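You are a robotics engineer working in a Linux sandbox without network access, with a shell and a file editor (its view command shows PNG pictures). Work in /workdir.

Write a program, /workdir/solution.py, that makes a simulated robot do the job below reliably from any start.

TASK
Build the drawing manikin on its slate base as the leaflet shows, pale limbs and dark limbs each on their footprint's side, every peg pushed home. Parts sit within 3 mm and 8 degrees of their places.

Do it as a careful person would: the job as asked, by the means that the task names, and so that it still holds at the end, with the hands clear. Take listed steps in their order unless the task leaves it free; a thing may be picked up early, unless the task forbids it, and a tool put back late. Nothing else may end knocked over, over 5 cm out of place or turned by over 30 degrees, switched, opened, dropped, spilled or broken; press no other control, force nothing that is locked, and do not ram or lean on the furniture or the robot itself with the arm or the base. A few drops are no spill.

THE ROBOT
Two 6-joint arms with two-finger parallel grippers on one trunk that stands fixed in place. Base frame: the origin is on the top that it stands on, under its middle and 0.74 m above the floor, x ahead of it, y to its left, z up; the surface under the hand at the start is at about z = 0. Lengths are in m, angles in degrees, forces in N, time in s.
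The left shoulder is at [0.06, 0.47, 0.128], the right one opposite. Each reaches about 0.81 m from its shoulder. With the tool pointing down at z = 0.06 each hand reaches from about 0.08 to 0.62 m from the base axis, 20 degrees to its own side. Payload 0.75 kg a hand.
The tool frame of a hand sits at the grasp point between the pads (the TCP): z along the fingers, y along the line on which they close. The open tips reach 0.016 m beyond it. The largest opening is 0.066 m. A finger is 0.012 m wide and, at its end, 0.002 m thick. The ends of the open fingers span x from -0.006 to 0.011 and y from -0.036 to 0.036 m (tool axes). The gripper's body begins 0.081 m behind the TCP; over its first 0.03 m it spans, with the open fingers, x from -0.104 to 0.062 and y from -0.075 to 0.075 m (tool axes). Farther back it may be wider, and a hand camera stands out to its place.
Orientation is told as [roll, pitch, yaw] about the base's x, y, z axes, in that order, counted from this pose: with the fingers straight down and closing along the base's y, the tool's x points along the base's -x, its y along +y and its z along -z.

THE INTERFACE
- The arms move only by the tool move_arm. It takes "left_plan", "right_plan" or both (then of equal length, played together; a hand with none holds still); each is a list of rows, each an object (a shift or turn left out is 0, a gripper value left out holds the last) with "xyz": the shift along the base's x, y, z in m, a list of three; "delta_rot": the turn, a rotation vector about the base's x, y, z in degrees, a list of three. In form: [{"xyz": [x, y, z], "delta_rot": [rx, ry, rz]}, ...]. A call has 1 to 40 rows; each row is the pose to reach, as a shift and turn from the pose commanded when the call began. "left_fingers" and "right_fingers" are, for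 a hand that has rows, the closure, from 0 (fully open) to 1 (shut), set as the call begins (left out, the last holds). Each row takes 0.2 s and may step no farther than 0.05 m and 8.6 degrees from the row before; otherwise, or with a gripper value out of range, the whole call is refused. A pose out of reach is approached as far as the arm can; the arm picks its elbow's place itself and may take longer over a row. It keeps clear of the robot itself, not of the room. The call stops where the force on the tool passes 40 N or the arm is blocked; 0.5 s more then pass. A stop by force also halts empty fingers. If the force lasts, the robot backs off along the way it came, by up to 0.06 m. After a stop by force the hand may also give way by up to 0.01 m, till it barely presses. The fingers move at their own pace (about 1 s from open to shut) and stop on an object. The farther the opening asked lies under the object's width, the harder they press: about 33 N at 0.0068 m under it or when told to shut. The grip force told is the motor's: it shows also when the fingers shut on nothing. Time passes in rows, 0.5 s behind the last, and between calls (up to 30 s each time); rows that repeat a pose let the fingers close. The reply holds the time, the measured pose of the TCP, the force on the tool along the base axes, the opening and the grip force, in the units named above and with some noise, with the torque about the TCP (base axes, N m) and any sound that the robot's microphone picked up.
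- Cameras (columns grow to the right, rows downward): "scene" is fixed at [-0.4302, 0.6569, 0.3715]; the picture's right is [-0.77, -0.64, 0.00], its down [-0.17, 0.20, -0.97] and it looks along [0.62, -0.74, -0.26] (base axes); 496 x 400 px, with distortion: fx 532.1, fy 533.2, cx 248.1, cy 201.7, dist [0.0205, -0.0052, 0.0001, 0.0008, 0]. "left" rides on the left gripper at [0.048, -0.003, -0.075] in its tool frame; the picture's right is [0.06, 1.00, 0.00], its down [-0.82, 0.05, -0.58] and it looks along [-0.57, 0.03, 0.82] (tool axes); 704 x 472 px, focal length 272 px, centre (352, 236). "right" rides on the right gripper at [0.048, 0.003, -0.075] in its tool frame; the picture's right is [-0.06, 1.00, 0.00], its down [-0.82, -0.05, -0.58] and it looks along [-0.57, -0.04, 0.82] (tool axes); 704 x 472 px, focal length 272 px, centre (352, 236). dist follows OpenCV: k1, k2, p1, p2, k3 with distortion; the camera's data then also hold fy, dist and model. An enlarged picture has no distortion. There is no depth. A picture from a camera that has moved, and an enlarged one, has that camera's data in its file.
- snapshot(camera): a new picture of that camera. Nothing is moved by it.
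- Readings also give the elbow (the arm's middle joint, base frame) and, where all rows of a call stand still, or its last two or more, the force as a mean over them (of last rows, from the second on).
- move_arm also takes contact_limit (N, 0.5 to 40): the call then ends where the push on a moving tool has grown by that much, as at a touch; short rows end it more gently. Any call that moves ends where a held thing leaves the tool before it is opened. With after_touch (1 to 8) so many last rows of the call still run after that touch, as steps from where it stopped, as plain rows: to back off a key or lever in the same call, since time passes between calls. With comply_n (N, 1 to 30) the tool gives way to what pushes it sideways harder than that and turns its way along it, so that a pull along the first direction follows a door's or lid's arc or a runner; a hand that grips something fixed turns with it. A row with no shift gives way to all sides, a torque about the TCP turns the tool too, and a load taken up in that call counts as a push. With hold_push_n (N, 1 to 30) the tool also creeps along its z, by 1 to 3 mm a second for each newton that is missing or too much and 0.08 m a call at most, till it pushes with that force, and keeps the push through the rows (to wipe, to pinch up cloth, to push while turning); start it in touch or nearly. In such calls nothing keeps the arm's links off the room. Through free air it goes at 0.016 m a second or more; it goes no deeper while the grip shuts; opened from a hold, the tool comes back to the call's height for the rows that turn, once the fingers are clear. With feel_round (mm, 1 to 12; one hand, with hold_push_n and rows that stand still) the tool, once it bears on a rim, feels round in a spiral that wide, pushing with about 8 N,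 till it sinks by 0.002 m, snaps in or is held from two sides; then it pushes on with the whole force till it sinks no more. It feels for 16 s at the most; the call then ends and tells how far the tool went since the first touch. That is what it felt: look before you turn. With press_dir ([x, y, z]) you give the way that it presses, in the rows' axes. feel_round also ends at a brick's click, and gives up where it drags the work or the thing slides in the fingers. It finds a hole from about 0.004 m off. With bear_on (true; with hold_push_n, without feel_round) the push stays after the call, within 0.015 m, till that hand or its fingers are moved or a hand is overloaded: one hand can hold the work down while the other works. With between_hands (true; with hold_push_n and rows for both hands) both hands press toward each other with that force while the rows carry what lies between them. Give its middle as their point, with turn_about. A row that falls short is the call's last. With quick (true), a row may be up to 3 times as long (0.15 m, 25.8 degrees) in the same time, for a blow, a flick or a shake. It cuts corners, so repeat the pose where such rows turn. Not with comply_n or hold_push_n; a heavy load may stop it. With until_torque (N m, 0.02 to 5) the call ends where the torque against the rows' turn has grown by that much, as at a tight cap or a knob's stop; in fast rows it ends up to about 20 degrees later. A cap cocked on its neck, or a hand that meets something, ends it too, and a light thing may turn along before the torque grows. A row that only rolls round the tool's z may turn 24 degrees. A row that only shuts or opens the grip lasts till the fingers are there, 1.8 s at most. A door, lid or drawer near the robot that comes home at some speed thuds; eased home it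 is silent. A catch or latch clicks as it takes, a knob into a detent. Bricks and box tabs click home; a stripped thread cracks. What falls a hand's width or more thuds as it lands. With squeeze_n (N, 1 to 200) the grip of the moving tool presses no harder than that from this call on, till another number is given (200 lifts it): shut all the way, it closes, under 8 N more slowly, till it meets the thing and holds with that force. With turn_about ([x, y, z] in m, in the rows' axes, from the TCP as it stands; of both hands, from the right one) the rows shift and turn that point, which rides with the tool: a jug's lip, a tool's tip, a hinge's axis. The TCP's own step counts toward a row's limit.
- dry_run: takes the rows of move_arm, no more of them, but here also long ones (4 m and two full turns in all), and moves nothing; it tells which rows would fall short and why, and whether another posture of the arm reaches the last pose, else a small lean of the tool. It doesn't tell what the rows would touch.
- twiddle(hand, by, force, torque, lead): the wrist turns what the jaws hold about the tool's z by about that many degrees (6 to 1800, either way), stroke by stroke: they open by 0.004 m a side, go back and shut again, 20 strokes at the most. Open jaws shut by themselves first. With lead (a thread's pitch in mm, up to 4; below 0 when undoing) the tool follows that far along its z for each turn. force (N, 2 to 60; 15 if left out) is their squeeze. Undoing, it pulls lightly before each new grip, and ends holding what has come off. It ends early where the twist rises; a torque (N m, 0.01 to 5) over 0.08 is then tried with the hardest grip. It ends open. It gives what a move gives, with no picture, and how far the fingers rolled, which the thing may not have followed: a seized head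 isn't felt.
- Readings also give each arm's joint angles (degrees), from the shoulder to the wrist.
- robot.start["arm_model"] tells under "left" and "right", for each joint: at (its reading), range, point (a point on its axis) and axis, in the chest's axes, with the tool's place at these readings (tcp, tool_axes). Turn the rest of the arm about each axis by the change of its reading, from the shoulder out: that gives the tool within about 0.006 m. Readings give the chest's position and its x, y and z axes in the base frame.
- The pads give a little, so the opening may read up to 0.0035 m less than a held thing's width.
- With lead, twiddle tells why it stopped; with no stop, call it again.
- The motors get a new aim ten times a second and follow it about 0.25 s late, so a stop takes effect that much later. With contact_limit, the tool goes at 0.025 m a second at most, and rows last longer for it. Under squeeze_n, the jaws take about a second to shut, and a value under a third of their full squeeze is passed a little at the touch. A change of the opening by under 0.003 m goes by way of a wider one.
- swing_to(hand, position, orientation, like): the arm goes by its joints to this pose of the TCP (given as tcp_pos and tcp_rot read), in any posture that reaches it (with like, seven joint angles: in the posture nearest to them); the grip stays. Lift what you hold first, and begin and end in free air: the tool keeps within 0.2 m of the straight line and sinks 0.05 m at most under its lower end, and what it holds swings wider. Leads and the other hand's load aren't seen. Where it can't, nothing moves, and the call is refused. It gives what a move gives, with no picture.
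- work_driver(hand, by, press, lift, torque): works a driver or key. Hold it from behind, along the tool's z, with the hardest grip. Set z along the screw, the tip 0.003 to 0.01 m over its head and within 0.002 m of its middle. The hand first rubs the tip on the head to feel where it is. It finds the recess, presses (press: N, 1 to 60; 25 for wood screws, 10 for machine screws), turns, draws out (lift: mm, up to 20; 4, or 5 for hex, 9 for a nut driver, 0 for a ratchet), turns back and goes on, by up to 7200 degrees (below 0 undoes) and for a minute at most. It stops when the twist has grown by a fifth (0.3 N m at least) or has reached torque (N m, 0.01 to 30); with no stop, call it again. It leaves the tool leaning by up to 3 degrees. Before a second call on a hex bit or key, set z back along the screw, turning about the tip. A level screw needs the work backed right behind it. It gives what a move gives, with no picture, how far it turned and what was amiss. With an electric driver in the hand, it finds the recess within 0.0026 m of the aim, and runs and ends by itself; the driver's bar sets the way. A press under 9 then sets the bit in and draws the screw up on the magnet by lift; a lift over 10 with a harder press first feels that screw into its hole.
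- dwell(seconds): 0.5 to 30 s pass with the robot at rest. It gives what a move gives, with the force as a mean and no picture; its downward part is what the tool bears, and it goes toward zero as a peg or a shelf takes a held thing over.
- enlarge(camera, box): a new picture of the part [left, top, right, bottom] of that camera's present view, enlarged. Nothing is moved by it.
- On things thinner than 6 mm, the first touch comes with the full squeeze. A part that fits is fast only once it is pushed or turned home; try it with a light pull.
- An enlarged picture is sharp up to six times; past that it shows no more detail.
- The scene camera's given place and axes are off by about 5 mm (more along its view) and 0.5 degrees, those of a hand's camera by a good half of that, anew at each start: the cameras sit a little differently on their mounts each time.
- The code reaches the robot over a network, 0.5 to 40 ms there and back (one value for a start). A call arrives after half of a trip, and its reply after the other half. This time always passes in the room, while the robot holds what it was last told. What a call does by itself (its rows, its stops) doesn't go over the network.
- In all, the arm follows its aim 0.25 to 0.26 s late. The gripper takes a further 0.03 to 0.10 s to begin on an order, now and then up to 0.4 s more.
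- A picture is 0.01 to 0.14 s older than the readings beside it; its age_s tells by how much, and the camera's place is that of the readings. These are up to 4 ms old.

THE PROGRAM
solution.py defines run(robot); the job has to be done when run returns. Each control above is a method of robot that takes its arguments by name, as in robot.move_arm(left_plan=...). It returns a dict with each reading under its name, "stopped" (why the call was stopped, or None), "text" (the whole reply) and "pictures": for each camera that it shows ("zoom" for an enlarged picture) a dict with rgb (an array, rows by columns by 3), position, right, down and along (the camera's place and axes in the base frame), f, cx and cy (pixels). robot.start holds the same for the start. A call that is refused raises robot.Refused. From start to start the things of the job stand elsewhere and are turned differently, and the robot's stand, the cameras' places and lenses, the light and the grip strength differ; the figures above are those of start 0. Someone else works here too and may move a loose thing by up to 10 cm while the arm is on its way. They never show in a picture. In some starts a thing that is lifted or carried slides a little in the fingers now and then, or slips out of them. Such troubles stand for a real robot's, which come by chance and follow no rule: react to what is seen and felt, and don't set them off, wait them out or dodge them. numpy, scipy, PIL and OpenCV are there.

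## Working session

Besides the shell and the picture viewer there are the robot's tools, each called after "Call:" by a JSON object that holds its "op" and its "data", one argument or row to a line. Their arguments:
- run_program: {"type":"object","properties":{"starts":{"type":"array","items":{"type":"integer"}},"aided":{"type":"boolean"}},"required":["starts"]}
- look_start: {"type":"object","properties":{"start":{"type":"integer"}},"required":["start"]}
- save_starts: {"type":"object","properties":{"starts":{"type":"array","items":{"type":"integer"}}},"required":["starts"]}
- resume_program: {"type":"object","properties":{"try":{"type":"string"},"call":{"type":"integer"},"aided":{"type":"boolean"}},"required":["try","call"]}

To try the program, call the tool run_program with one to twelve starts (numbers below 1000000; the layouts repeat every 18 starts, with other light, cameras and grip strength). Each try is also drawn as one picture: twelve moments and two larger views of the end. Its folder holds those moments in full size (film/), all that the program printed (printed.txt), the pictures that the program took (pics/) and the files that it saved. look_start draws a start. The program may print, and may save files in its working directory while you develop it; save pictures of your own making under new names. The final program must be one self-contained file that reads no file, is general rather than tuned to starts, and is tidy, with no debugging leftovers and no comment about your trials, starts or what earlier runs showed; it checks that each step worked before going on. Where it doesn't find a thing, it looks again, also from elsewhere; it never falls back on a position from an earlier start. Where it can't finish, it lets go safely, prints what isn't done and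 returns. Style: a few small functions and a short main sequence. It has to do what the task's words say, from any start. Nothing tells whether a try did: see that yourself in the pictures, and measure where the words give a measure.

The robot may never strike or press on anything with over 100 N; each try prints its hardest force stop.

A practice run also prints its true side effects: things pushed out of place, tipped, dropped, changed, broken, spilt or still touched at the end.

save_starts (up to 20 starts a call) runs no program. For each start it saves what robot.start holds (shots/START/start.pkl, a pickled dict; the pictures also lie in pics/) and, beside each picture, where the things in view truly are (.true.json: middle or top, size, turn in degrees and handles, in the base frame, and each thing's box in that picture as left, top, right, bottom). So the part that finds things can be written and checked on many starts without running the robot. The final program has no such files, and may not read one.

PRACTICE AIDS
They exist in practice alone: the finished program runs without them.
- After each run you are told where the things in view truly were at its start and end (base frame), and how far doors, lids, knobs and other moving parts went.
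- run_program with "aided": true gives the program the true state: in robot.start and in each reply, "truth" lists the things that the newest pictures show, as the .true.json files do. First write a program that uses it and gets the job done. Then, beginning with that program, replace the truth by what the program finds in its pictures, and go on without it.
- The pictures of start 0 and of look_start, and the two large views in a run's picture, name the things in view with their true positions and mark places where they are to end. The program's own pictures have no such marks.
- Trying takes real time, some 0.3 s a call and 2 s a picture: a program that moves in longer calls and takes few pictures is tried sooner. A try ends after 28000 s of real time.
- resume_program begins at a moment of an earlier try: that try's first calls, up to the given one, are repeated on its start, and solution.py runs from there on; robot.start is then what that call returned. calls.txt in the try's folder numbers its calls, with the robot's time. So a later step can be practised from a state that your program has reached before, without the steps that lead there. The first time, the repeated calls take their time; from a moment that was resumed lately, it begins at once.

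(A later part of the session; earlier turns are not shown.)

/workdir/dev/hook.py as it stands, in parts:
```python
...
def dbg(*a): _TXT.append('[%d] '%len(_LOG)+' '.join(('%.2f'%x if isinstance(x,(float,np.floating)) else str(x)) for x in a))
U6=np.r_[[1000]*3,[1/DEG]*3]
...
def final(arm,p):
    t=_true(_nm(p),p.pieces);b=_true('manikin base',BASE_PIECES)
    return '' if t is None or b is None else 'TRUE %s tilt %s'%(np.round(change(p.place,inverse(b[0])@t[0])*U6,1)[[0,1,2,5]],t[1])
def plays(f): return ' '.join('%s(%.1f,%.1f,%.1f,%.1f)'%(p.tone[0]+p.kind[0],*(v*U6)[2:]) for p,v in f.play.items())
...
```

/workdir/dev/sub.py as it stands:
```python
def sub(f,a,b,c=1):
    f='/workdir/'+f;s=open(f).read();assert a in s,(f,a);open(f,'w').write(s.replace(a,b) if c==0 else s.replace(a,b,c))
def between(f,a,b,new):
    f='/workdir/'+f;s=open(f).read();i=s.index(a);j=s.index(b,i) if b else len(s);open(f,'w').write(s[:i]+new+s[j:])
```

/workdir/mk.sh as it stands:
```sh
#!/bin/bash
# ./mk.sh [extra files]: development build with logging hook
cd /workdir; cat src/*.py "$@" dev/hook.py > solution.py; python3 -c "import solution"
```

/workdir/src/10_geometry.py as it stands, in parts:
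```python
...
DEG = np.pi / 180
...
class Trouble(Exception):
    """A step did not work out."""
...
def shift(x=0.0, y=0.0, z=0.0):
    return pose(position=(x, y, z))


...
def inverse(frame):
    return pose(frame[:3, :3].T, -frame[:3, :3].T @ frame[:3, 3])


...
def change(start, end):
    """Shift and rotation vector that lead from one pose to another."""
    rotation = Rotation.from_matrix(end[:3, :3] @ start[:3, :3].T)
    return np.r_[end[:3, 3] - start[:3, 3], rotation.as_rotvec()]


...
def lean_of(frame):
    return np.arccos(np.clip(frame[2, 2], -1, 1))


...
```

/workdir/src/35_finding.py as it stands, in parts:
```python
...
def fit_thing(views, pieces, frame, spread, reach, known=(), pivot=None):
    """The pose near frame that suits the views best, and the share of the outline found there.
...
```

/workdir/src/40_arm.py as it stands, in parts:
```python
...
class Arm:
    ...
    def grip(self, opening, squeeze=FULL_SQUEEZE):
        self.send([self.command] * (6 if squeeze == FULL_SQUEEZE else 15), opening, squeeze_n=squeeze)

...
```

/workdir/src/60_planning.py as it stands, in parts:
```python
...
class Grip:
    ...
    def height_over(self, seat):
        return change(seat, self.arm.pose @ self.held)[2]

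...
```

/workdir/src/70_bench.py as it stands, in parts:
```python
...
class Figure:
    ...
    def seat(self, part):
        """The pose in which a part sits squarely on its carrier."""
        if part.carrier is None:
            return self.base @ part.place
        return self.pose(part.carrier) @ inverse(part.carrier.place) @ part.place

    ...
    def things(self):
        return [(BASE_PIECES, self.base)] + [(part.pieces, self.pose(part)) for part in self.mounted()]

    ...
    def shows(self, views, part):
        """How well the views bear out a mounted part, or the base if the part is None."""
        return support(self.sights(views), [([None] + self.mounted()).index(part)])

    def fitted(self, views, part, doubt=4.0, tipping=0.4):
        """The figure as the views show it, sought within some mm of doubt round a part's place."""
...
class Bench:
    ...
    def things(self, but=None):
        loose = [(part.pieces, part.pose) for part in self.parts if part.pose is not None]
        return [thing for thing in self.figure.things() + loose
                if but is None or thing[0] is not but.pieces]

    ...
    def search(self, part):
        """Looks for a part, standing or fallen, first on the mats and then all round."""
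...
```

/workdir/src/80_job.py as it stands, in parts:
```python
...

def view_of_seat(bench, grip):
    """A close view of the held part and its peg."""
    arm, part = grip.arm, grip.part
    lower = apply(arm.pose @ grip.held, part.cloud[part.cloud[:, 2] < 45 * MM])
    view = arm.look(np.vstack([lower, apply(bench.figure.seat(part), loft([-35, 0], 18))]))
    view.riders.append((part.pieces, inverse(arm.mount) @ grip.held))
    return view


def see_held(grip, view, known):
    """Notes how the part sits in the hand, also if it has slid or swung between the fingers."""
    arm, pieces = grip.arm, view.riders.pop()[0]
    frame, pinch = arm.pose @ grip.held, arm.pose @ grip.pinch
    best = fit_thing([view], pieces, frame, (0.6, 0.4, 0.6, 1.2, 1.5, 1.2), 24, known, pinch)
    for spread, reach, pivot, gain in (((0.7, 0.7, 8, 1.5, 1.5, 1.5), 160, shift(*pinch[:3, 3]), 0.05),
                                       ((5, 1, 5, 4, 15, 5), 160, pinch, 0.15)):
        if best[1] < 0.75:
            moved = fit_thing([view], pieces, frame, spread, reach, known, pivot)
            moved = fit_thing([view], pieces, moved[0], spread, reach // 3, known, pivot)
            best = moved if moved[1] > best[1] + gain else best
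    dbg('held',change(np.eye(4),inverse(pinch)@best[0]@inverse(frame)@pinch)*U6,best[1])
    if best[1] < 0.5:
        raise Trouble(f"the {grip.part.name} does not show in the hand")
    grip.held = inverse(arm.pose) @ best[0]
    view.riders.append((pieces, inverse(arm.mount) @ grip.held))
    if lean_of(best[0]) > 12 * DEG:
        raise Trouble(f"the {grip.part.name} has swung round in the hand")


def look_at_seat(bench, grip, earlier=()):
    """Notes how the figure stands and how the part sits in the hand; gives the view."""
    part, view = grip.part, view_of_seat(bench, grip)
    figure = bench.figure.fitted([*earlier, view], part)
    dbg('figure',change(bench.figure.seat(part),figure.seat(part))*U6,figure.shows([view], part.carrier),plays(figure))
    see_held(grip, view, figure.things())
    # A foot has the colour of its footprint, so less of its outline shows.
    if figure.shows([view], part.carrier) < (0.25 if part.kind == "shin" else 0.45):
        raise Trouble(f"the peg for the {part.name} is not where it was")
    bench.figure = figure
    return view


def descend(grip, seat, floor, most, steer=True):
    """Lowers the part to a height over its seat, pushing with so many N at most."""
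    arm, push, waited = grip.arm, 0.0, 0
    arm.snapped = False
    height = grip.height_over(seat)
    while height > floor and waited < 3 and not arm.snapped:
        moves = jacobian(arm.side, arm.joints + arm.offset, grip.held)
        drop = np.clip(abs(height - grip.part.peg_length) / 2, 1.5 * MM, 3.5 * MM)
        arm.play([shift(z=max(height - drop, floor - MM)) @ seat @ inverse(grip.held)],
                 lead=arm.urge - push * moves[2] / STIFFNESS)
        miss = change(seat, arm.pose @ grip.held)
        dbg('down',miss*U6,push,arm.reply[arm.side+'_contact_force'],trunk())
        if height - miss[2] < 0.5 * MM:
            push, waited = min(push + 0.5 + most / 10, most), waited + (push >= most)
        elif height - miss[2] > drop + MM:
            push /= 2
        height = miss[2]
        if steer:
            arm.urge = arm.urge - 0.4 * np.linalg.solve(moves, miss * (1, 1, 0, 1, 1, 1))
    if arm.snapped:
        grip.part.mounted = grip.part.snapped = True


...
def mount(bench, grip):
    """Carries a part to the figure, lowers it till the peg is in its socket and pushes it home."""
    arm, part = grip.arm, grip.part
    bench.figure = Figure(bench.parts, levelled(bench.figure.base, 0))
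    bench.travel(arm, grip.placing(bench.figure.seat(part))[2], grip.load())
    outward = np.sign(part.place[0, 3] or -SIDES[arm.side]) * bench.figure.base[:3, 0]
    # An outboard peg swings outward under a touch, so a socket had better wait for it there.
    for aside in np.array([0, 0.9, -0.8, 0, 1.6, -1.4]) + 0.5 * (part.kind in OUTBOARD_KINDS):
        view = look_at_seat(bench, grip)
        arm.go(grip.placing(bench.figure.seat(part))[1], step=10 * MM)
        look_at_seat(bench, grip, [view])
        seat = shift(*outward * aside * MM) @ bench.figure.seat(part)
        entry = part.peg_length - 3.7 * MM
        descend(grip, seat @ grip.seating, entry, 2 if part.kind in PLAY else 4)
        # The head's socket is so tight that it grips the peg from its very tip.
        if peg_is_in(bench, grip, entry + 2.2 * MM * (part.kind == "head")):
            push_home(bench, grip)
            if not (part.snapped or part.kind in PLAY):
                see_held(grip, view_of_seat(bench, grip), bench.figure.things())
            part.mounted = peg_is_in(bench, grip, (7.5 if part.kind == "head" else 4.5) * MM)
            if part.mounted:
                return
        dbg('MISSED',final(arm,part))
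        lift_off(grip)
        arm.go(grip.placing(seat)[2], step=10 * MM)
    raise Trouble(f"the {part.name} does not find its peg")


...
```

View /tmp/a.png

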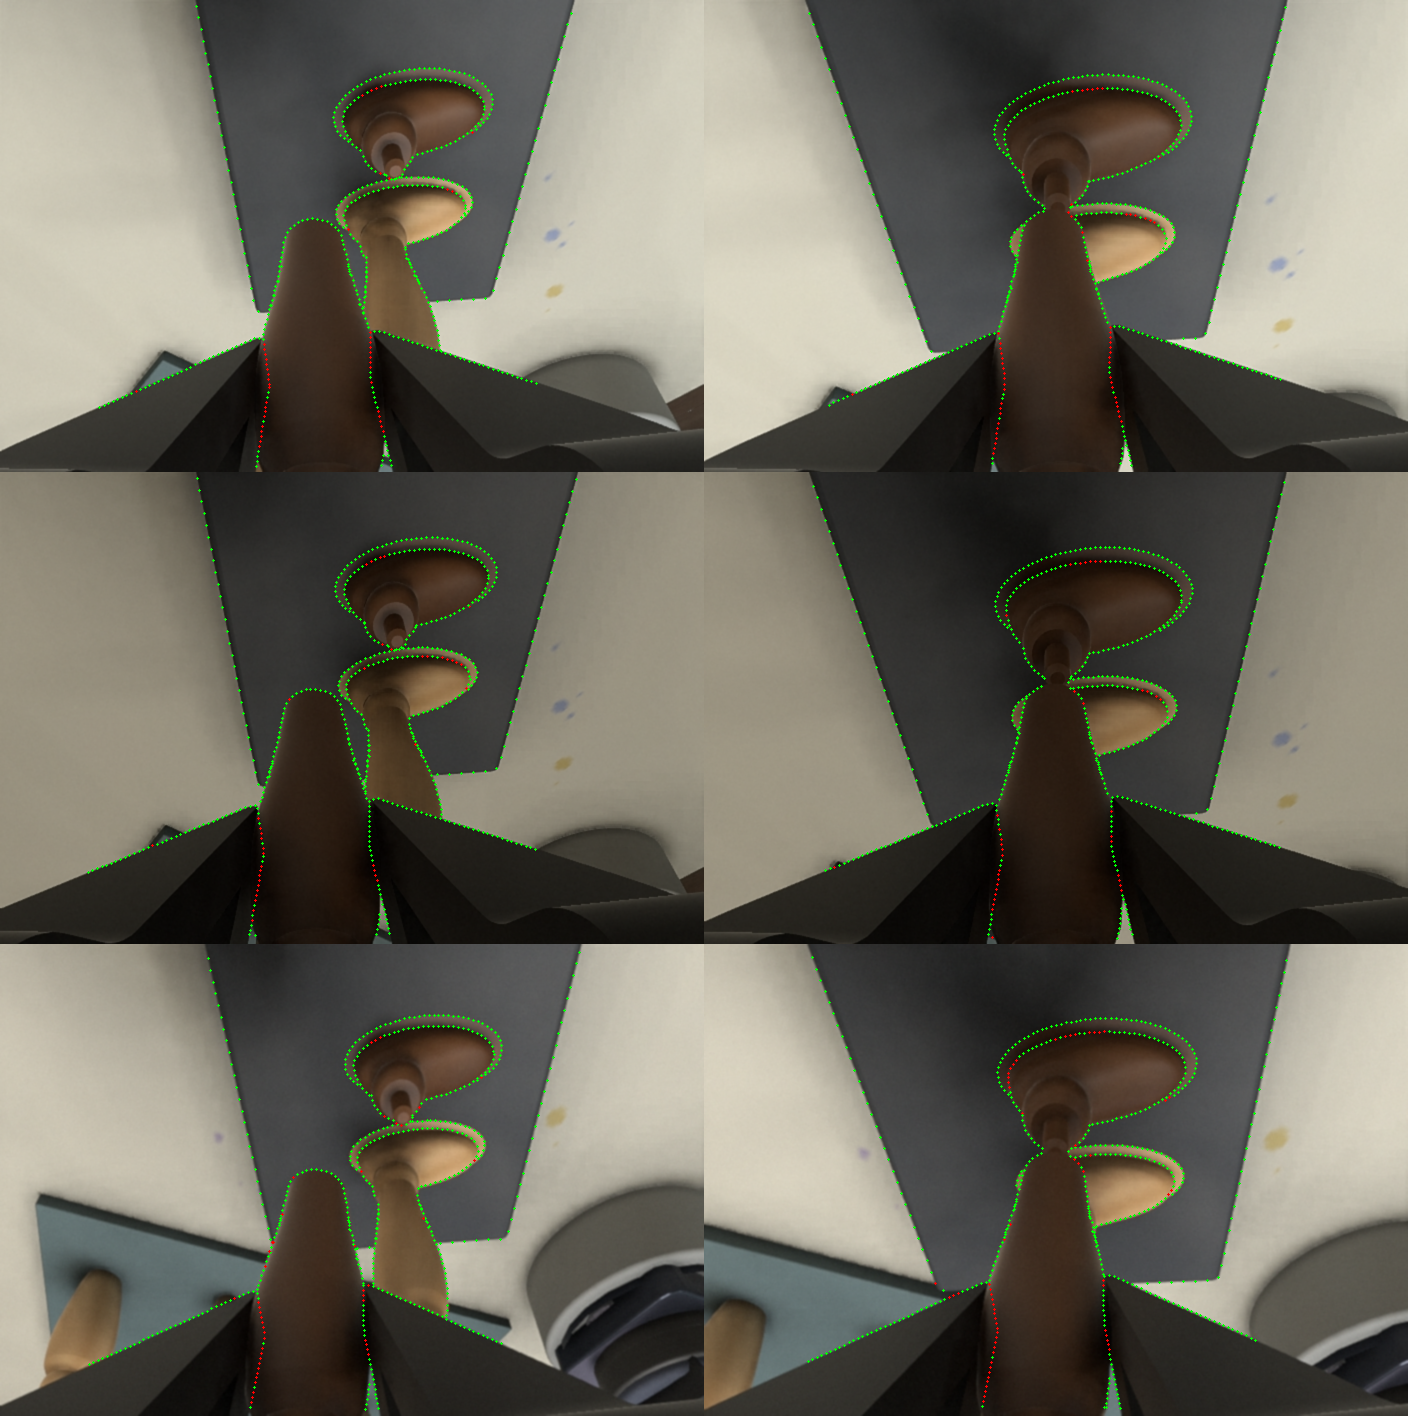

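```bash
cd /workdir && python3 - <<'E'
import glob,re,collections
import numpy as np
for f in sorted(glob.glob('runs/03[4-9]*/dbg.txt')+glob.glob('runs/04*/dbg.txt')):
    for s in open(f).read().split('=====')[1:]:
        if 'MISSED' not in s: continue
        L=s.split('\n');last=None;M=[]
        for i,l in enumerate(L):
            m=re.search(r'\] down \[(.*?)\]',l)
            if m: last=float(m.group(1).split()[2])
            if 'MISSED' in l: M.append(last)
        print(f[5:18],L[0][:18],M,'end',last)
E
cat src/40_arm.py
```

```text
034_start11/d  dark upper arm 42 [14.76, 14.96] end -0.66
034_start15/d  dark hand 603 [5.36] end -0.11
034_start9/db  head 346 [7.93, 9.19] end -1.64
037_start12/d  pale upper arm 62 [14.05, 13.71] end -0.18
037_start16/d  dark upper arm 64 [14.37] end 0.45
037_start7/db  head 483 [14.4] end -1.48
038_start43/d  chest 317 [11.73] end 0.85
038_start43/d  head 398 [12.49] end -0.38
038_start43/d  dark hand 656 [6.67, 6.74] end -0.22
038_start50/d  dark hand 588 [5.24, 6.62] end -0.29
038_start53/d  dark forearm 526 [6.76] end -0.13
039_start61/d  head 351 [6.95] end -3.09
039_start66/d  chest 281 [9.75, 9.01] end 0.13
041_start73/d  dark hand 609 [6.62] end 0.31
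041_start79/d  chest 291 [12.61] end 2.07
041_start87/d  chest 281 [11.32] end 1.48
041_start87/d  dark forearm 539 [8.2] end 0.11
042_start106/  dark shin 179 [13.83, 16.22, 13.91, 13.21] end 4.59
# ---------------------------------------------------------------- an arm and its camera

OPEN = 66 * MM
FULL_SQUEEZE = 200
STIFFNESS = np.array([170.0, 170.0, 150.0, 80.0, 80.0, 40.0])  # of the joints, N m per radian
SLACK = np.array([0.1, 0.06, 0.06, 0.15, 0.15, 0.2]) * DEG  # smaller moves are not urged fully
WRIST_STOP = 125.5 * DEG
WIDE_BOX = [132, 0, 572, 295]  # the part of a hand's picture that the fingers leave mostly free


def read_pose(reply, side):
    rotation = Rotation.from_euler("xyz", reply[side + "_tcp_rot"], degrees=True).as_matrix()
    return pose(rotation, reply[side + "_tcp_pos"]) @ turn(y=np.pi)


def camera_pose(picture):
    axes = np.stack([picture["right"], picture["down"], picture["along"]], 1)
    return pose(Rotation.from_matrix(axes).as_matrix(), picture["position"])


def straight(start, end, step=25 * MM, angle=6 * DEG):
    """Poses along a straight line, without its start."""
    six = change(start, end)
    count = int(max(np.linalg.norm(six[:3]) / step, np.linalg.norm(six[3:]) / angle)) + 1
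    return [changed(start, six * (i + 1) / count) for i in range(count)]


def trailing(q, way):
    """By how much joints at these angles stay behind their aim, by the way that they move."""
    out = wrist_radius(q)
    sag = np.array([0, 0.19 - 2.76 * out, -0.5, 0, -0.05, 0])
    friction = np.array([0.17, 1.79 * out, 0.41, 0.22, 0.22, 0.2])
    return (sag + way * friction) * DEG


def zoom_box(lens, points, margin):
    """A box of the picture's own shape that holds these points of the camera's frame."""
    pixels = np.clip(lens.pixels(np.maximum(points, [-9, -9, 10 * MM])), 0, lens.size)
    share = np.clip(((np.ptp(pixels, axis=0) + 2 * margin) / lens.size).max(), 1 / 6, 0.95)
    half = share * lens.size / 2
    middle = np.clip((pixels.min(0) + pixels.max(0)) / 2, half, lens.size - half)
    return [int(round(edge)) for edge in (*(middle - half), *(middle + half))]


class Arm:
    """Moves in true poses: it allows for the offsets of its joints and for how they trail."""

    def __init__(self, robot, side):
        self.robot, self.side = robot, side
        self.offset = self.urge = np.zeros(6)
        self.snapped = False
        self.adrift = False  # stops and poses near the robot's body change the commanded pose
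        self.white = None
        self.note(robot.start)
        self.command = self.goal = self.pose
        self.lens = View(robot.start["pictures"][side])
        self.told_mount = inverse(self.pose) @ camera_pose(robot.start["pictures"][side])
        self.mount = self.told_mount

    def note(self, reply):
        self.joints = joints_for(self.side, read_pose(reply, self.side))
        self.width = reply[self.side + "_width"]
        self.snapped |= "snap" in str(reply.get("heard"))
        self.holds = reply[self.side + "_grip_force"] > 1.5 and self.width > 2.5 * MM
        self.reply = reply #dbg

    @property
    def pose(self):
        return forward(self.side, self.joints + self.offset)

    def aims(self, goals, lead=0):
        """The poses to command so that the hand passes through the goals."""
        behind, commands = self.joints, []
        for goal in goals:
            q = joints_for(self.side, goal) - self.offset
            behind = np.clip(behind, q - SLACK, q + SLACK)
            aim = q + trailing(q, (q - behind) / SLACK) + lead
            aim[4] = min(aim[4], WRIST_STOP)
            commands.append(forward(self.side, aim))
        return commands

    def swing(self, goal):
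        """Goes through free air; afterwards the commanded pose is known for certain."""
        command, = self.aims([goal])
        angles = Rotation.from_matrix((command @ turn(y=np.pi))[:3, :3]).as_euler("xyz", True)
        mirror = -SIDES[self.side]  # the left arm counts its waist and both rolls the other way
        posture = np.degrees(joints_for(self.side, command)) * (mirror, 1, 1, mirror, 1, mirror)
        posture = np.insert(posture, 2, 0)
        for _ in range(3):  # an arm that was stretched out may get stuck on the way
            self.note(self.robot.swing_to(hand=self.side, position=command[:3, 3].tolist(),
                                          orientation=angles.tolist(), like=posture.tolist()))
            self.command, self.goal, self.adrift = command, goal, False
            if distance(goal, self.pose) < 50 * MM:
                return
        raise Trouble(f"the {self.side} arm does not swing to its place")

    def plan(self, commands):
        rows, turned = [], np.zeros(3)
        for command in commands:
            step, short_way = np.split(change(self.command, command), 2)
            long_way = short_way * (1 - 2 * np.pi / max(np.linalg.norm(short_way), 1e-9))
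            turned = min(short_way, long_way, key=lambda way: np.linalg.norm(way - turned))
            rows.append({"xyz": step.tolist(), "delta_rot": np.degrees(turned).tolist()})
        return {self.side + "_plan": rows}

    def reaches(self, goals):
        """Whether the arm can pass through these poses without meeting the robot itself."""
        postures = [joints_for(self.side, goal) - self.offset for goal in goals]
        way_there = np.linspace(self.joints, postures[0], 12)[1:-1]
        reply = self.robot.dry_run(**self.plan([forward(self.side, q + trailing(q, 0))
                                                for q in (*way_there, *postures)]))
        short = re.findall(r"row (\d+)", str(reply.get(f"{self.side} hand would fall short")))
        return all(int(row) <= len(way_there) for row in short)

    def send(self, commands, opening=None, **options):
        if opening is not None:
            options[self.side + "_fingers"] = float(np.clip(1 - opening / OPEN, 0, 1))
        commands = [row for start, end in zip([self.command] + commands, commands)
                    for row in straight(start, end, 48 * MM, 8.3 * DEG)]
        for first in range(0, len(commands), 40):
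            batch = commands[first:first + 40]
            reply = self.robot.move_arm(**self.plan(batch), **options)
            self.note(reply)
            self.command = batch[-1]
            if reply["stopped"] or "out of reach" in reply["text"]:
                self.command, self.goal, self.adrift = read_pose(reply, self.side), self.pose, True
                raise Trouble(reply["stopped"] or f"the {self.side} hand falls short")

    def play(self, goals, opening=None, lead=0):
        """Passes through these poses, one a row; the lead is added to the joints' aims."""
        self.send(self.aims(goals, lead), opening)
        self.goal = goals[-1]

    def go(self, *goals, step=20 * MM, opening=None):
        legs = zip((self.goal,) + goals, goals)
        path = [p for start, end in legs for p in straight(start, end, step)]
        self.play(path + path[-1:], opening)
        self.urge = np.zeros(6)

    def grip(self, opening, squeeze=FULL_SQUEEZE):
        self.send([self.command] * (6 if squeeze == FULL_SQUEEZE else 15), opening, squeeze_n=squeeze)

    def relax(self):
        """Stops pressing on whatever the hand touches."""
        self.play([self.pose] * 2)

    def settle(self, tolerance=1.1 * MM):
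        """Urges the joints on till the hand is at its goal."""
        for _ in range(6):
            if distance(self.goal, self.pose) < tolerance:
                return
            behind = joints_for(self.side, self.goal) - self.offset - self.joints
            self.urge = np.clip(self.urge + behind / 2, -0.7 * DEG, 0.7 * DEG)
            self.play([self.goal], lead=self.urge)
        if distance(self.goal, self.pose) > 3.5 * MM:
            raise Trouble(f"the {self.side} hand does not get to its place")

    def look(self, points=None, margin=20, box=WIDE_BOX):
        """A picture from the hand, enlarged round these points of the room if there are any."""
        if points is not None:
            box = zoom_box(self.lens, apply(inverse(self.pose @ self.mount), points), margin)
        picture = self.robot.enlarge(camera=self.side, box=box)["pictures"]["zoom"]
        fingers = (finger_pieces(self.width), inverse(self.mount))
        return View(picture, self.pose @ self.mount, [fingers], self.white)
```

```bash
cd /workdir && cat > /tmp/e.py <<'E'
exec(open('/workdir/dev/sub.py').read())
between('src/80_job.py','def see_held','def descend','''def see_held(grip, view, known):
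    """Notes how the part sits in the hand, also if it has slid or swung between the fingers."""
    arm, pieces = grip.arm, view.riders.pop()[0]
    frame, pinch = arm.pose @ grip.held, arm.pose @ grip.pinch
    best, share = fit_thing([view], pieces, frame, (0.6, 0.4, 0.6, 1.2, 1.5, 1.2), 24, known, pinch)
    for spread, pivot in ((SLID, shift(*pinch[:3, 3])), (SWUNG, pinch)):
        if share < 0.75:
            moved = fit_thing([view], pieces, frame, spread, 160, known, pivot)[0]
            moved, new_share = fit_thing([view], pieces, moved, spread, 53, known, pivot)
            slid_down = spread is SLID and moved[2, 3] < frame[2, 3]
            if new_share > share + (0.05 if slid_down else 0.15):
                best, share = moved, new_share
    dbg('held',change(np.eye(4),inverse(pinch)@best@inverse(frame)@pinch)*U6,share)
    if share < 0.5:
        raise Trouble(f"the {grip.part.name} does not show in the hand")
    grip.held = inverse(arm.pose) @ best
    view.riders.append((pieces, inverse(arm.mount) @ grip.held))
    if lean_of(best) > 12 * DEG:
        raise Trouble(f"the {grip.part.name} has swung round in the hand")


def look_at_seat(bench, grip, earlier=()):
    """Notes how the figure stands and how the part sits in the hand; gives the view."""
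    part, view = grip.part, view_of_seat(bench, grip)
    figure = bench.figure.fitted([*earlier, view], part)
    see_held(grip, view, figure.things())
    # A foot on its footprint and the neck on the chest may show no outline of their own.
    landmark = part.carrier.carrier if part.kind in ("shin", "head") else part.carrier
    dbg('figure',change(bench.figure.seat(part),figure.seat(part))*U6,figure.shows([view], landmark),plays(figure))
    if figure.shows([view], landmark) < 0.45:
        raise Trouble(f"the peg for the {part.name} is not where it was")
    bench.figure = figure
    return view


''')
sub('src/80_job.py','''def view_of_seat(''','''# How far a part may have moved between the fingers: three shifts in mm, three turns in degrees.
SLID, SWUNG = (0.7, 0.7, 8, 1.5, 1.5, 1.5), (5, 1, 5, 4, 15, 5)


def view_of_seat(''')
sub('src/80_job.py','''        dbg('MISSED',final(arm,part))
''','''        dbg('MISSED',final(arm,part))
        # A part that meets the peg early hangs lower in the hand than was thought.
        grip.held = grip.held @ shift(z=min(part.peg_length - grip.height_over(seat), 0))
''')
E
python3 /tmp/e.py; sed -n 455,475p runs/042_start76/calls.txt | cut -c1-100; grep -n -B8 -A2 "TROUBLE" runs/042_start76/dbg.txt | cut -c1-170; export OMP_NUM_THREADS=1; python3 dev/ov.py runs/042_start76 2 1 461 463
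```

```text
455 659.1 s enlarge
456 660.8 s move_arm
457 662.9 s move_arm
458 665.8 s move_arm
459 669.4 s move_arm
460 670.1 s swing_to
461 670.1 s enlarge
462 674.0 s move_arm
463 674.0 s enlarge
464 678.5 s move_arm
465 681.1 s dry_run
466 687.9 s move_arm
467 690.4 s move_arm
468 691.1 s move_arm
469 691.9 s move_arm
470 692.6 s move_arm
471 693.3 s move_arm
472 694.0 s move_arm
473 694.8 s move_arm
474 695.5 s move_arm
475 696.2 s move_arm
350-[455] locate [-1.49 -0.19  2.7   0.08  0.02  0.35] 0.64 0.97 
351-[456] grasp err [ 0.17  0.34 -0.37  0.01 -0.11 -0.01]
352-[457] width 22.60 24.00
353-[458] route 0.00 22.00 114.00
354-[461] figure [ 0.98 -3.04 -0.65  0.27  0.21  0.21] 0.78 pp(0.0,-0.1,0.2,0.2) pu(0.0,-0.0,-0.0,0.2)
355-[461] held [-0.29  0.01 -0.24  0.36 -0.27  0.54] 0.56
356-[463] figure [ 0.13  0.17  0.69 -0.01 -0.11  0.  ] 0.77 pp(0.0,-0.0,0.1,0.2) pu(-0.0,-0.0,0.0,0.2)
357-[463] held [-0.06  0.15 -0.02 -0.05 -0.01 -0.21] 0.50
358:[463] TROUBLE the dark upper arm does not show in the hand
359-[465] put right 0.00 [ 89.33  18.36 111.19 -22.77  72.88 142.7 ] [ 139.33 -156.91    9.  ]
360-[465] route 0.11 13.11 114.00
```

View /tmp/a.png

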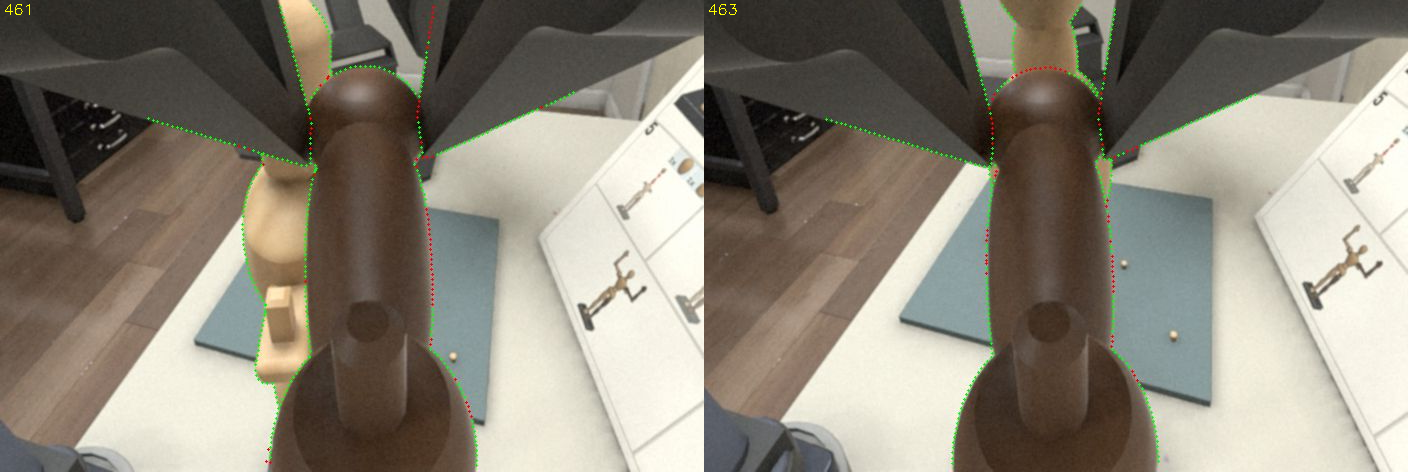

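```bash
cd /workdir && python3 - <<'E'
import glob,re,collections
for key,pat in (('held',r'\] held \[.*?\] (\S+)()'),('locate',r'\] locate \[.*?\] (\S+) (\S+)'),('check',r'\] check \[.*?\] \S+ (\S+)()')):
  d=collections.defaultdict(list)
  for f in sorted(glob.glob('runs/03[89]*/dbg.txt')+glob.glob('runs/04*/dbg.txt')):
    part=None
    for l in open(f):
        m=re.search(r'===== (.*) \d+',l)
        if m: part=m.group(1)
        m=re.search(pat,l)
        if m: d[part].append(round(float(m.group(1))*float(m.group(2) or 1),2))
  print(key)
  for p,v in d.items():
    if min(v)<0.6: print('  ',p,len(v),sorted(v)[:9])
E
cat src/10_geometry.py src/20_shapes.py src/50_calibration.py
```

```text
held
   dark shin 96 [0.59, 0.59, 0.6, 0.6, 0.6, 0.61, 0.62, 0.62, 0.62]
   dark thigh 89 [0.46, 0.56, 0.58, 0.58, 0.59, 0.6, 0.61, 0.61, 0.62]
   pelvis 89 [0.21, 0.68, 0.72, 0.73, 0.74, 0.74, 0.75, 0.75, 0.76]
   chest 100 [0.16, 0.45, 0.7, 0.72, 0.72, 0.73, 0.75, 0.77, 0.77]
   dark upper arm 82 [0.5, 0.51, 0.56, 0.6, 0.6, 0.61, 0.61, 0.62, 0.62]
   pale hand 80 [0.25, 0.51, 0.55, 0.65, 0.7, 0.7, 0.71, 0.73, 0.73]
locate
   pale foot 94 [0.0, 0.0, 0.0, 0.7, 0.79, 0.8, 0.82, 0.83, 0.83]
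   dark foot 98 [0.0, 0.0, 0.0, 0.0, 0.0, 0.53, 0.54, 0.54, 0.57]
   dark shin 88 [0.5, 0.58, 0.59, 0.59, 0.6, 0.6, 0.61, 0.61, 0.61]
   dark thigh 88 [0.58, 0.58, 0.58, 0.58, 0.59, 0.6, 0.61, 0.61, 0.61]
   pelvis 90 [0.0, 0.79, 0.8, 0.81, 0.81, 0.81, 0.82, 0.82, 0.83]
   chest 98 [0.0, 0.74, 0.75, 0.76, 0.78, 0.78, 0.79, 0.79, 0.8]
   pale forearm 81 [0.2, 0.77, 0.77, 0.78, 0.78, 0.78, 0.79, 0.79, 0.79]
   dark forearm 81 [0.27, 0.5, 0.53, 0.55, 0.57, 0.57, 0.57, 0.57, 0.59]
   pale hand 112 [0.39, 0.42, 0.68, 0.69, 0.7, 0.7, 0.7, 0.7, 0.71]
   dark hand 126 [0.4, 0.41, 0.41, 0.41, 0.42, 0.43, 0.43, 0.43, 0.43]
check
   head 74 [0.02, 0.08, 0.09, 0.13, 0.13, 0.73, 0.74, 0.74, 0.74]
   pale upper arm 46 [0.05, 0.79, 0.79, 0.79, 0.8, 0.8, 0.8, 0.8, 0.81]
   dark hand 127 [0.0, 0.73, 0.76, 0.76, 0.77, 0.78, 0.78, 0.78, 0.78]
"""Builds the drawing manikin on its slate base, part by part, guided by the hand cameras."""
import re
from contextlib import suppress
from functools import cached_property
from itertools import islice, product

import cv2
import numpy as np
from scipy.interpolate import CubicSpline
from scipy.ndimage import (binary_fill_holes, distance_transform_edt, gaussian_filter1d,
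                           maximum_filter1d)
from scipy.optimize import least_squares
from scipy.spatial import ConvexHull
from scipy.spatial.transform import Rotation

MM = 0.001
DEG = np.pi / 180
MM_DEG = np.repeat([MM, DEG], 3)
SIDES = {"left": 1.0, "right": -1.0}


class Trouble(Exception):
    """A step did not work out."""


# ---------------------------------------------------------------- geometry

def pose(rotation=np.eye(3), position=(0, 0, 0)):
    frame = np.eye(4)
    frame[:3, :3], frame[:3, 3] = rotation, position
    return frame


def shift(x=0.0, y=0.0, z=0.0):
    return pose(position=(x, y, z))


def turn(x=0.0, y=0.0, z=0.0):
    return pose(cv2.Rodrigues(np.array([x, y, z], float))[0])


def nudge(six):
    """A small motion from three shifts and a rotation vector."""
    return pose(turn(*six[3:])[:3, :3], six[:3])


def inverse(frame):
    return pose(frame[:3, :3].T, -frame[:3, :3].T @ frame[:3, 3])


def apply(frame, points):
    return np.asarray(points) @ frame[:3, :3].T + frame[:3, 3]


def change(start, end):
    """Shift and rotation vector that lead from one pose to another."""
    rotation = Rotation.from_matrix(end[:3, :3] @ start[:3, :3].T)
    return np.r_[end[:3, 3] - start[:3, 3], rotation.as_rotvec()]


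def changed(start, six):
    return pose(turn(*six[3:])[:3, :3] @ start[:3, :3], start[:3, 3] + six[:3])


def distance(one, other):
    return np.linalg.norm(one[:3, 3] - other[:3, 3])


def yaw_of(frame):
    return np.arctan2(frame[1, 0], frame[0, 0])


def lean_of(frame):
    return np.arccos(np.clip(frame[2, 2], -1, 1))


def levelled(frame, height):
    return shift(*frame[:2, 3], height) @ turn(z=yaw_of(frame))


def tool_pose(position, heading, tilt):
    """The fingers lean by tilt from straight down toward the heading; the camera is below."""
    return shift(*position) @ turn(z=heading) @ turn(y=np.pi - tilt)


# ---------------------------------------------------------------- arm kinematics

UPPER_ARM = np.array([0.05955, 0.0, 0.3])
FOREARM, WRIST_TO_TCP = 0.3, 0.1998
JOINT_RANGE = np.radians([[-170, -100, 20, -170, 12, -170], [170, 67, 172, 170, 122, 170]])


def shoulder(side):
    return np.array([0.06, 0.47 * SIDES[side], 0.128])


def elbow(side, q):
    """The frame at the elbow; its x runs along the forearm."""
    upper = shift(*shoulder(side)) @ turn(z=q[0]) @ turn(y=q[1]) @ shift(*UPPER_ARM)
    return upper @ turn(y=q[2] - np.pi / 2)


def forward(side, q):
    wrist = elbow(side, q) @ shift(FOREARM) @ turn(x=q[3]) @ turn(y=q[4])
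    return wrist @ turn(x=q[5]) @ shift(WRIST_TO_TCP) @ turn(y=np.pi / 2)


def wrist_radius(q):
    """How far the wrist stands out from the axis of the arm's waist."""
    return UPPER_ARM @ [np.cos(q[1]), 0, np.sin(q[1])] + FOREARM * np.sin(q[1] + q[2])


def jacobian(side, q, held=np.eye(4)):
    """How a frame that rides on the tool shifts and turns with each joint."""
    here = forward(side, q) @ held
    return np.stack([change(here, forward(side, q + d) @ held) for d in 1e-4 * np.eye(6)], 1) / 1e-4


def joints_for(side, tool):
    """Joint angles, elbow up, for a pose of the tool; the elbow is straight if it is too far."""
    x, y, z = tool[:3, 3] - WRIST_TO_TCP * tool[:3, 2] - shoulder(side)
    reach, upper = np.linalg.norm([x, y, z]), np.linalg.norm(UPPER_ARM)
    crank = np.arctan2(UPPER_ARM[0], UPPER_ARM[2])
    cosines = [(upper**2 + reach**2 - FOREARM**2) / (2 * upper * reach),
               (upper**2 + FOREARM**2 - reach**2) / (2 * upper * FOREARM)]
    at_shoulder, at_elbow = np.arccos(np.clip(cosines, -1, 1))
    waist = np.arctan2(y, x)
    lift = np.arctan2(np.hypot(x, y), z) - at_shoulder - crank
    bend = np.pi - at_elbow + crank
    m = (turn(z=waist) @ turn(y=lift + bend - np.pi / 2)).T @ tool @ turn(y=-np.pi / 2)
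    return np.array([waist, lift, bend, np.arctan2(m[1, 0], -m[2, 0]),
                     np.arccos(np.clip(m[0, 0], -1, 1)), np.arctan2(m[0, 1], m[0, 2])])


# ---------------------------------------------------------------- shapes of the kit
# A shape is a list of convex pieces, each a cloud of points. Measures are given in mm.
# A part's origin is the mouth of its socket, with z up and x toward the dark side.

_ANGLES = np.linspace(0, 2 * np.pi, 48, endpoint=False)
ROUND = np.stack([np.cos(_ANGLES), np.sin(_ANGLES)], 1)
SQUARE = np.array([[1.0, 1.0], [-1.0, 1.0], [-1.0, -1.0], [1.0, -1.0]])


def loft(z, rx, ry=None, x=0, y=0, section=ROUND, smooth=False):
    """Rings of the given half widths and centres, stacked along z."""
    rings = np.stack(np.broadcast_arrays(z, rx, rx if ry is None else ry, x, y), 1).astype(float)
    if smooth:
        count = len(rings)
        rings = CubicSpline(np.arange(count), rings)(np.linspace(0, count - 1, 3 * count - 2))
    xy = rings[:, None, 1:3] * section + rings[:, None, 3:5]
    return np.dstack([xy, np.repeat(rings[:, :1], len(section), 1)]).reshape(-1, 3) * MM


def barrel(*args, **kwargs):
    return loft(*args, **kwargs, smooth=True)


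def ball(z, radius, bottom, top, x=0):
    """A ball that is cut off flat below and above."""
    ends = np.arcsin(np.clip(np.array([bottom - z, top - z]) / radius, -1, 1))
    latitude = np.linspace(*ends, 15)
    return loft(z + radius * np.sin(latitude), radius * np.cos(latitude), x=x)


def slab(half_x, half_y, bottom, top, rounding):
    corners = loft([bottom + rounding, top - rounding], half_x - rounding, half_y - rounding,
                   section=SQUARE)
    bead = ball(0, rounding, -rounding, rounding)[::2]
    outward = np.sign(corners - corners.mean(0))
    return np.vstack([c + bead[(bead * o > -1e-9).all(1)] for c, o in zip(corners, outward)])


def peg(z, x=0, length=10.5, section=ROUND):
    return loft([z, z + length - 1.3, z + length], [3, 3, 1.68], x=x, section=section)


_SHIN = barrel([0, 11.9, 25.8, 39.6, 52.4, 58.6, 62.1],
               [6.67, 7.66, 9.57, 11.05, 10.64, 9.47, 7.69]).reshape(-1, len(ROUND), 3)
SHAPES = {
    "foot": [barrel([0, 2.9, 7.2, 10.6, 15], [9.5, 10, 9.9, 8.95, 7.3],
                    [22.4, 23.25, 20.8, 14.65, 6.9], y=[-10.2, -9.9, -8.2, -3, 0.4]),
             ball(20.1, 8.45, 13.2, 26), peg(26)],
    "shin": [np.vstack(_SHIN[:4]), np.vstack(_SHIN[3:6]), np.vstack(_SHIN[5:]),
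             ball(67.55, 9.2, 60, 74), peg(74)],
    "thigh": [barrel([0, 10, 25.1, 41.8, 55.3, 60.7, 64.1],
                     [8.33, 10.34, 12.41, 13.74, 13.07, 11.72, 9.63]),
              ball(70.3, 10.92, 61.5, 78), peg(78)],
    "pelvis": [barrel([0, 6.85, 16, 24.1, 30.2], [28, 29.84, 28.65, 24.07, 17.2],
                      [14.4, 17.2, 17.7, 15.75, 12.5]),
               ball(39.2, 15.43, 26.8, 50), peg(50, section=SQUARE)],
    "chest": [barrel([0, 14, 30.1, 45, 53, 59.1, 62.7],
                     [15.94, 22.04, 27.31, 28.37, 27.22, 18.45, 6.07],
                     [12.24, 15.58, 18.88, 18.31, 16.41, 12, 6.05]),
              slab(53, 7, 32, 40, 3.1), peg(62),
              peg(40, 43, 15.3, SQUARE), peg(40, -43, 15.3, SQUARE)],
    "neck": [barrel([0, 4.7, 12.2, 18], [7.61, 9.13, 8.71, 6.95]), peg(18)],
    "head": [barrel([0, 8.1, 17.7, 28.6, 36.65, 42.2, 44.3],
                    [7.13, 11.92, 14.87, 16.01, 13.51, 8.21, 0.5])],
    "upper arm": [ball(9, 12, 0, 21),
                  barrel([9, 16.3, 25.7, 37.2, 46.9], [7.2, 8.64, 8.93, 7.98, 6.17],
                         y=9)[:, [2, 0, 1]],
                  ball(9, 9.47, 0, 15.5, x=54), peg(15.5, 54)],
    "forearm": [barrel([0, 8.35, 18.7, 32.1, 46], [7, 8.67, 8.7, 7.23, 5.74]),
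                ball(50.8, 7.45, 44.8, 56), peg(56)],
    "hand": [barrel([0, 8.3, 17.6, 28.2, 34.7, 38.1], [6.05, 9.67, 10.92, 10.03, 6.81, 2.94],
                    [6.07, 6.62, 5.93, 4.31, 3.13, 1.89]),
             barrel([9, 16.1, 23], [3.24, 2.63, 2.03], x=[6.24, 12.07, 13.59])],
}
BASE_PIECES = [(slab(64.8, 54.9, 0, 22.1, 3.2), "slate"),
               (loft([22.2], 12.6, 26.25, x=-17, y=-10), "print"),
               (loft([22.2], 12.6, 26.25, x=17, y=-10), "print"),
               (peg(22, -17, 8.1, SQUARE), "pale"), (peg(22, 17, 8.1, SQUARE), "dark")]
MAT_TOP = 9 * MM

# One finger in the tool's frame, with y counted from half the opening.
FINGER_BLADE = MM * np.array([[8.84, 0, 16.44], [-0.98, -0.1, 16.18], [8.62, 1.59, 17.09],
                              [-22.17, 5.83, -41.46], [19.08, 25.22, -35.99], [19.4, 7.9, -36]])
FINGER_KNUCKLE = loft([7, 38], 9, 15, x=14, y=-50)[:, [0, 2, 1]]


def finger_pieces(width, pieces=(FINGER_BLADE, FINGER_KNUCKLE)):
    return [((piece + [0, width / 2, 0]) * [1, side, 1], "finger")
            for piece in pieces for side in (1, -1)]


# ---------------------------------------------------------------- calibration

WORK_SPOT = np.array([0.17, 0.0, 0.02])  # where the hands look first: between the arms, ahead
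# Views of the base: turn away from the arm's plane and tilt in degrees, and distance.
CALIBRATION_VIEWS = [(0, -5, 0.24), (55, 15, 0.27), (0, 35, 0.28), (-55, 15, 0.27), (0, 28, 0.38)]


def bearing(side, point):
    return np.arctan2(*(point - shoulder(side))[1::-1])


def vantage(side, point, swerve=0.0, tilt=0.0, away=0.3):
    """A pose of the tool in which its camera has a point in plain view."""
    ahead = away * np.array([-np.sin(12 * DEG), 0, np.cos(12 * DEG)]) + [0.048, 0, -0.075]
    return tool_pose(point, bearing(side, point) + swerve, tilt) @ shift(*-ahead)


def rest_pose(side):
    return tool_pose((0.2, 0.33 * SIDES[side], 0.25), -45 * DEG * SIDES[side], 0)


def calibrate_mount(arm):
    """Finds how the camera sits on the hand, from the outlines of the fingers."""
    views = []
    for opening in (20 * MM, OPEN):
        arm.grip(opening)
        views.append(arm.look(box=[18, 0, 686, 448]))

    def scene(six):
        return [(view, [(view.riders[0][0], inverse(arm.told_mount @ nudge(six)))])
                for view in views]

    six = fit(scene, np.multiply((3, 3, 3, 0.4, 0.4, 0.4), MM_DEG), reach=24)
    dbg('mount',six*U6,support(scene(six), [0]))
    if support(scene(six), [0]) < 0.5:
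        raise Trouble(f"the {arm.side} camera does not show the fingers")
    arm.mount, arm.white = arm.told_mount @ nudge(six), white_of(views[-1])


def sight_base(arm, point, away=0.33, swerve=0.0, tilt=0.0):
    """Looks for the base round a point: the joints' readings and its pose in the tool's frame."""
    for more in np.arange(0, 41, 5) * DEG:
        tool = vantage(arm.side, point, swerve, tilt + more, away)
        if joints_for(arm.side, tool)[2] > JOINT_RANGE[0, 2] + 10 * DEG:
            break
    arm.goal = arm.pose
    arm.go(tool, step=30 * MM)
    base = see_base(arm.look())
    return None if base is None else (arm, arm.joints, inverse(arm.pose) @ base)


def solve_offsets(arms, sightings):
    """Sets the joints' offsets with which all sightings show one level base; gives that base."""
    def seen(arm, joints, base):
        return forward(arm.side, joints + arm.offset) @ base

    def misses(values):
        for arm, offset in zip(arms, values[3:].reshape(-1, 6)):
            arm.offset = offset
        base = shift(*values[:2]) @ turn(z=values[2])
        errors = [change(base, seen(*sighting)) / MM_DEG for sighting in sightings]
        return np.append(np.divide(errors, (1.5, 1.5, 1.5, 0.5, 0.5, 0.3)), values[3:] / (2.5 * DEG))

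    last = seen(*sightings[-1])
    start = np.r_[last[:2, 3], yaw_of(last), np.ravel([arm.offset for arm in arms])]
    values = least_squares(misses, start, loss="soft_l1").x
    dbg('offsets',values[:2]*1000,values[2:]/DEG,np.abs(misses(values)[:-12]).max())
    if np.abs(misses(values)).max() > 5:
        raise Trouble("the views of the base do not agree")
    return shift(*values[:2]) @ turn(z=values[2])


def calibrate(arms):
    """Measures the errors of both cameras and arms on the bare base; gives the base's pose."""
    sightings = []
    for arm in arms:
        arm.offset = np.zeros(6)
        arm.swing(rest_pose(arm.side))
    for arm in arms:
        calibrate_mount(arm)
        places = [WORK_SPOT + (x, y * SIDES[arm.side], 0)
                  for x, y in ((0, 0.05), (0, -0.04), (0, 0.14), (0.08, 0.05), (-0.07, 0.05))]
        sighting = next(filter(None, (sight_base(arm, place) for place in places)), None)
        if sighting is None:
            raise Trouble("the base is not in sight")
        sightings.append(sighting)
        base = solve_offsets(arms, sightings)
        for swerve, tilt, away in CALIBRATION_VIEWS:
            sighting = sight_base(arm, base[:3, 3], away, swerve * DEG, tilt * DEG)
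            if sighting is not None:
                sightings.append(sighting)
                base = solve_offsets(arms, sightings)
        arm.go(rest_pose(arm.side), step=30 * MM)
        if sum(sighting[0] is arm for sighting in sightings) < 5:
            raise Trouble("the base showed in too few views")
    return base
```

```bash
cd /workdir && cat > /tmp/e.py <<'E'
exec(open('/workdir/dev/sub.py').read())
sub('src/80_job.py','''    if share < 0.5:
        raise Trouble(f"the {grip.part.name} does not show''','''    if share < (0.5 if grip.part.tone == "pale" else 0.4):
        raise Trouble(f"the {grip.part.name} does not show''')
E
python3 /tmp/e.py
cat > final.sh <<'E'
#!/bin/bash
# clean build: src without the logging lines
cd /workdir; cat src/*.py | grep -v -E "dbg\(|#dbg" | python3 -c "
import sys;open('solution.py','w').write(sys.stdin.read().rstrip()+'\n')"; python3 -c "import solution"; wc solution.py
E
chmod +x final.sh; ./final.sh; awk 'length>100' solution.py | wc -l;  awk 'length>105' solution.py | wc -l; awk 'length>110' solution.py; python3 -m pyflakes solution.py; python3 - <<'E'
import ast,re,collections
s=open('/workdir/solution.py').read();t=ast.parse(s)
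names=set()
for n in ast.walk(t):
    if isinstance(n,(ast.FunctionDef,ast.ClassDef)): names.add(n.name)
    if isinstance(n,ast.Name) and isinstance(n.ctx,ast.Store): names.add(n.id)
    if isinstance(n,ast.Attribute) and isinstance(n.ctx,ast.Store): names.add(n.attr)
    if isinstance(n,ast.alias): names.add(n.asname or n.name)
    if isinstance(n,ast.arg): names.add(n.arg)
print([n for n in names if len(re.findall(r'\b'+n+r'\b',s))<2])
for f in ast.walk(t):
    if isinstance(f,ast.FunctionDef):
        loads={n.id for n in ast.walk(f) if isinstance(n,ast.Name) and isinstance(n.ctx,ast.Load)}
        un=[n.id for n in ast.walk(f) if isinstance(n,ast.Name) and isinstance(n.ctx,ast.Store) and n.id not in loads and n.id!='_']+[a.arg for a in f.args.args if a.arg not in loads]
        if un or f.end_lineno-f.lineno>22: print(f.name,un,f.end_lineno-f.lineno)
print(sum(isinstance(f,ast.FunctionDef) for f in ast.walk(t)))
E
```

```text
 1852 11212 88983 solution.py
32
3
['binary_fill_holes', 'run']
fit [] 27
calibrate [] 23
mount [] 26
reseat [] 24
176
python3.13: No module named pyflakes
```

```bash
cd /workdir && cat > /tmp/e.py <<'E'
exec(open('/workdir/dev/sub.py').read())
sub('src/10_geometry.py','''from scipy.ndimage import (binary_fill_holes, distance_transform_edt, gaussian_filter1d,
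                           maximum_filter1d)''','from scipy.ndimage import distance_transform_edt, gaussian_filter1d, maximum_filter1d')
E
python3 /tmp/e.py; grep -n -v "dbg(" src/*.py | awk -F: '{l=$0; sub(/^[^:]*:[^:]*:/,"",l); if(length(l)>100) print}' | cut -c5-; ./mk.sh; cp -r src bak/src_043
```

```text
35_finding.py:103:            self.worth[blob.pixels[:, 1], blob.pixels[:, 0]] = np.clip(1.2 * largest / blob.area, 0.3, 1)
35_finding.py:118:        """For each pose of the part's middle: how well its beads fill wood, and the share in view."""
35_finding.py:138:        steps = random.normal(size=(len(frames), 6)) * size * freedom * (6, 6, 6, 30, 30, 30) * MM_DEG
35_finding.py:170:ON_A_MAT, UPRIGHT, ANY_WAY = np.array([(1, 1, 0, 0, 0, 1), (1, 1, 0.5, 0, 0, 1), (1, 1, 1, 1, 1, 1)])
40_arm.py:141:        self.send([self.command] * (6 if squeeze == FULL_SQUEEZE else 15), opening, squeeze_n=squeeze)
50_calibration.py:62:        return np.append(np.divide(errors, (1.5, 1.5, 1.5, 0.5, 0.5, 0.3)), values[3:] / (2.5 * DEG))
60_planning.py:51:        local = local[((local > self.corners.min(0) - far) & (local < self.corners.max(0) + far)).all(1)]
60_planning.py:69:    return 3 * (np.maximum(tight, 0) ** 2).sum() + (q[3] / (40 * DEG)) ** 2 + (q[5] / (120 * DEG)) ** 2
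60_planning.py:94:        vias = np.linspace(a, b, 4)[1:3] + spread * random.normal(size=(2, 6)) * (1, 1, 1, 0, 0.5, 0)
60_planning.py:96:                solid.lowest(tool) > floor and solid.clearance(tool, obstacles) > min(margin, at_ends)
60_planning.py:136:         "upper arm": [(0, 9.5, 24, 4.5, ACROSS_Y), (25, 9, 18, 3, ROUND_X), (54, 23, 6, 3, ACROSS_X)],
60_planning.py:186:        return at, over, shift(z=15 * MM) @ over @ shift(0, 25 * MM * SIDES[self.arm.side], -25 * MM)
60_planning.py:190:    """For each way and tilt in which a part can be held at its seat: the cost, both, and its turn."""
60_planning.py:214:                                + 5 * about_face + 8 * (bite < hold[3]) + 5 * grip.repeats(lies), grip))
60_planning.py:220:    """The held part at height zero: as upright as the hand allows, if that is of use, else as it lay."""
60_planning.py:227:        if sole - lowest < 8 * MM * part.steady and (part.stands(turned) or part.kind == "upper arm"):
60_planning.py:251:                    cost += 8 * (rest @ inverse(grip.held))[2, 2] + 10 * slant**2 + 10 / bite + 40 / hold[2]
70_bench.py:22:        return [(BASE_PIECES, self.base)] + [(part.pieces, self.pose(part)) for part in self.mounted()]
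70_bench.py:61:        for x, y, yaw in sorted(steps, key=lambda step: np.linalg.norm(step * np.array([1, 1, 0.2]))):
70_bench.py:144:            if places is NEAR_VIEWS and part.pose is not None and self.arms_for(part.pose)[0] in arms:
70_bench.py:149:                frame, belief = surest(see_part(views[arm], part, self.things(), ON_A_MAT) for arm in arms)
70_bench.py:181:        """Points of an arm's mat, between the places where the parts first stood, the freest first."""
70_bench.py:186:        for spot in sorted(between, key=lambda spot: -np.linalg.norm(obstacles - spot, axis=1).min()):
80_job.py:20:    """Whether the robot's own body lets the hand get at a part in this pose, with some mm to spare."""
80_job.py:63:        costs = [pass_cost(arm.side, grip.taking(lies), laden, obstacles, 22 * MM) for lies in rests]
80_job.py:90:    return next((grip for spare in spares for grip in grips if within_reach(grip, lies, spare)), None)
80_job.py:104:    """Moves a part that has fallen, or stands awkwardly, to a better pose on a free spot of a mat."""
80_job.py:107:        for grip in islice((grip for grip in grips[:60] if within_reach(grip, part.pose)), 0, 12, 4):
80_job.py:205:    """Whether the part has snapped, or is down to this height without the trunk tipping under it."""
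80_job.py:316:        options += [(cost, Grip(arm, part, hold, way, tilt, hold[3], seating)) for cost, way, tilt, seating
80_job.py:325:    bench.figure.base = shift(*change(bench.figure.pose(part), seen.pose(part))[:3]) @ bench.figure.base
80_job.py:359:    part.mounted |= distance(arm.pose @ grip.held, bench.figure.seat(part)) < part.peg_length - 2 * MM
```

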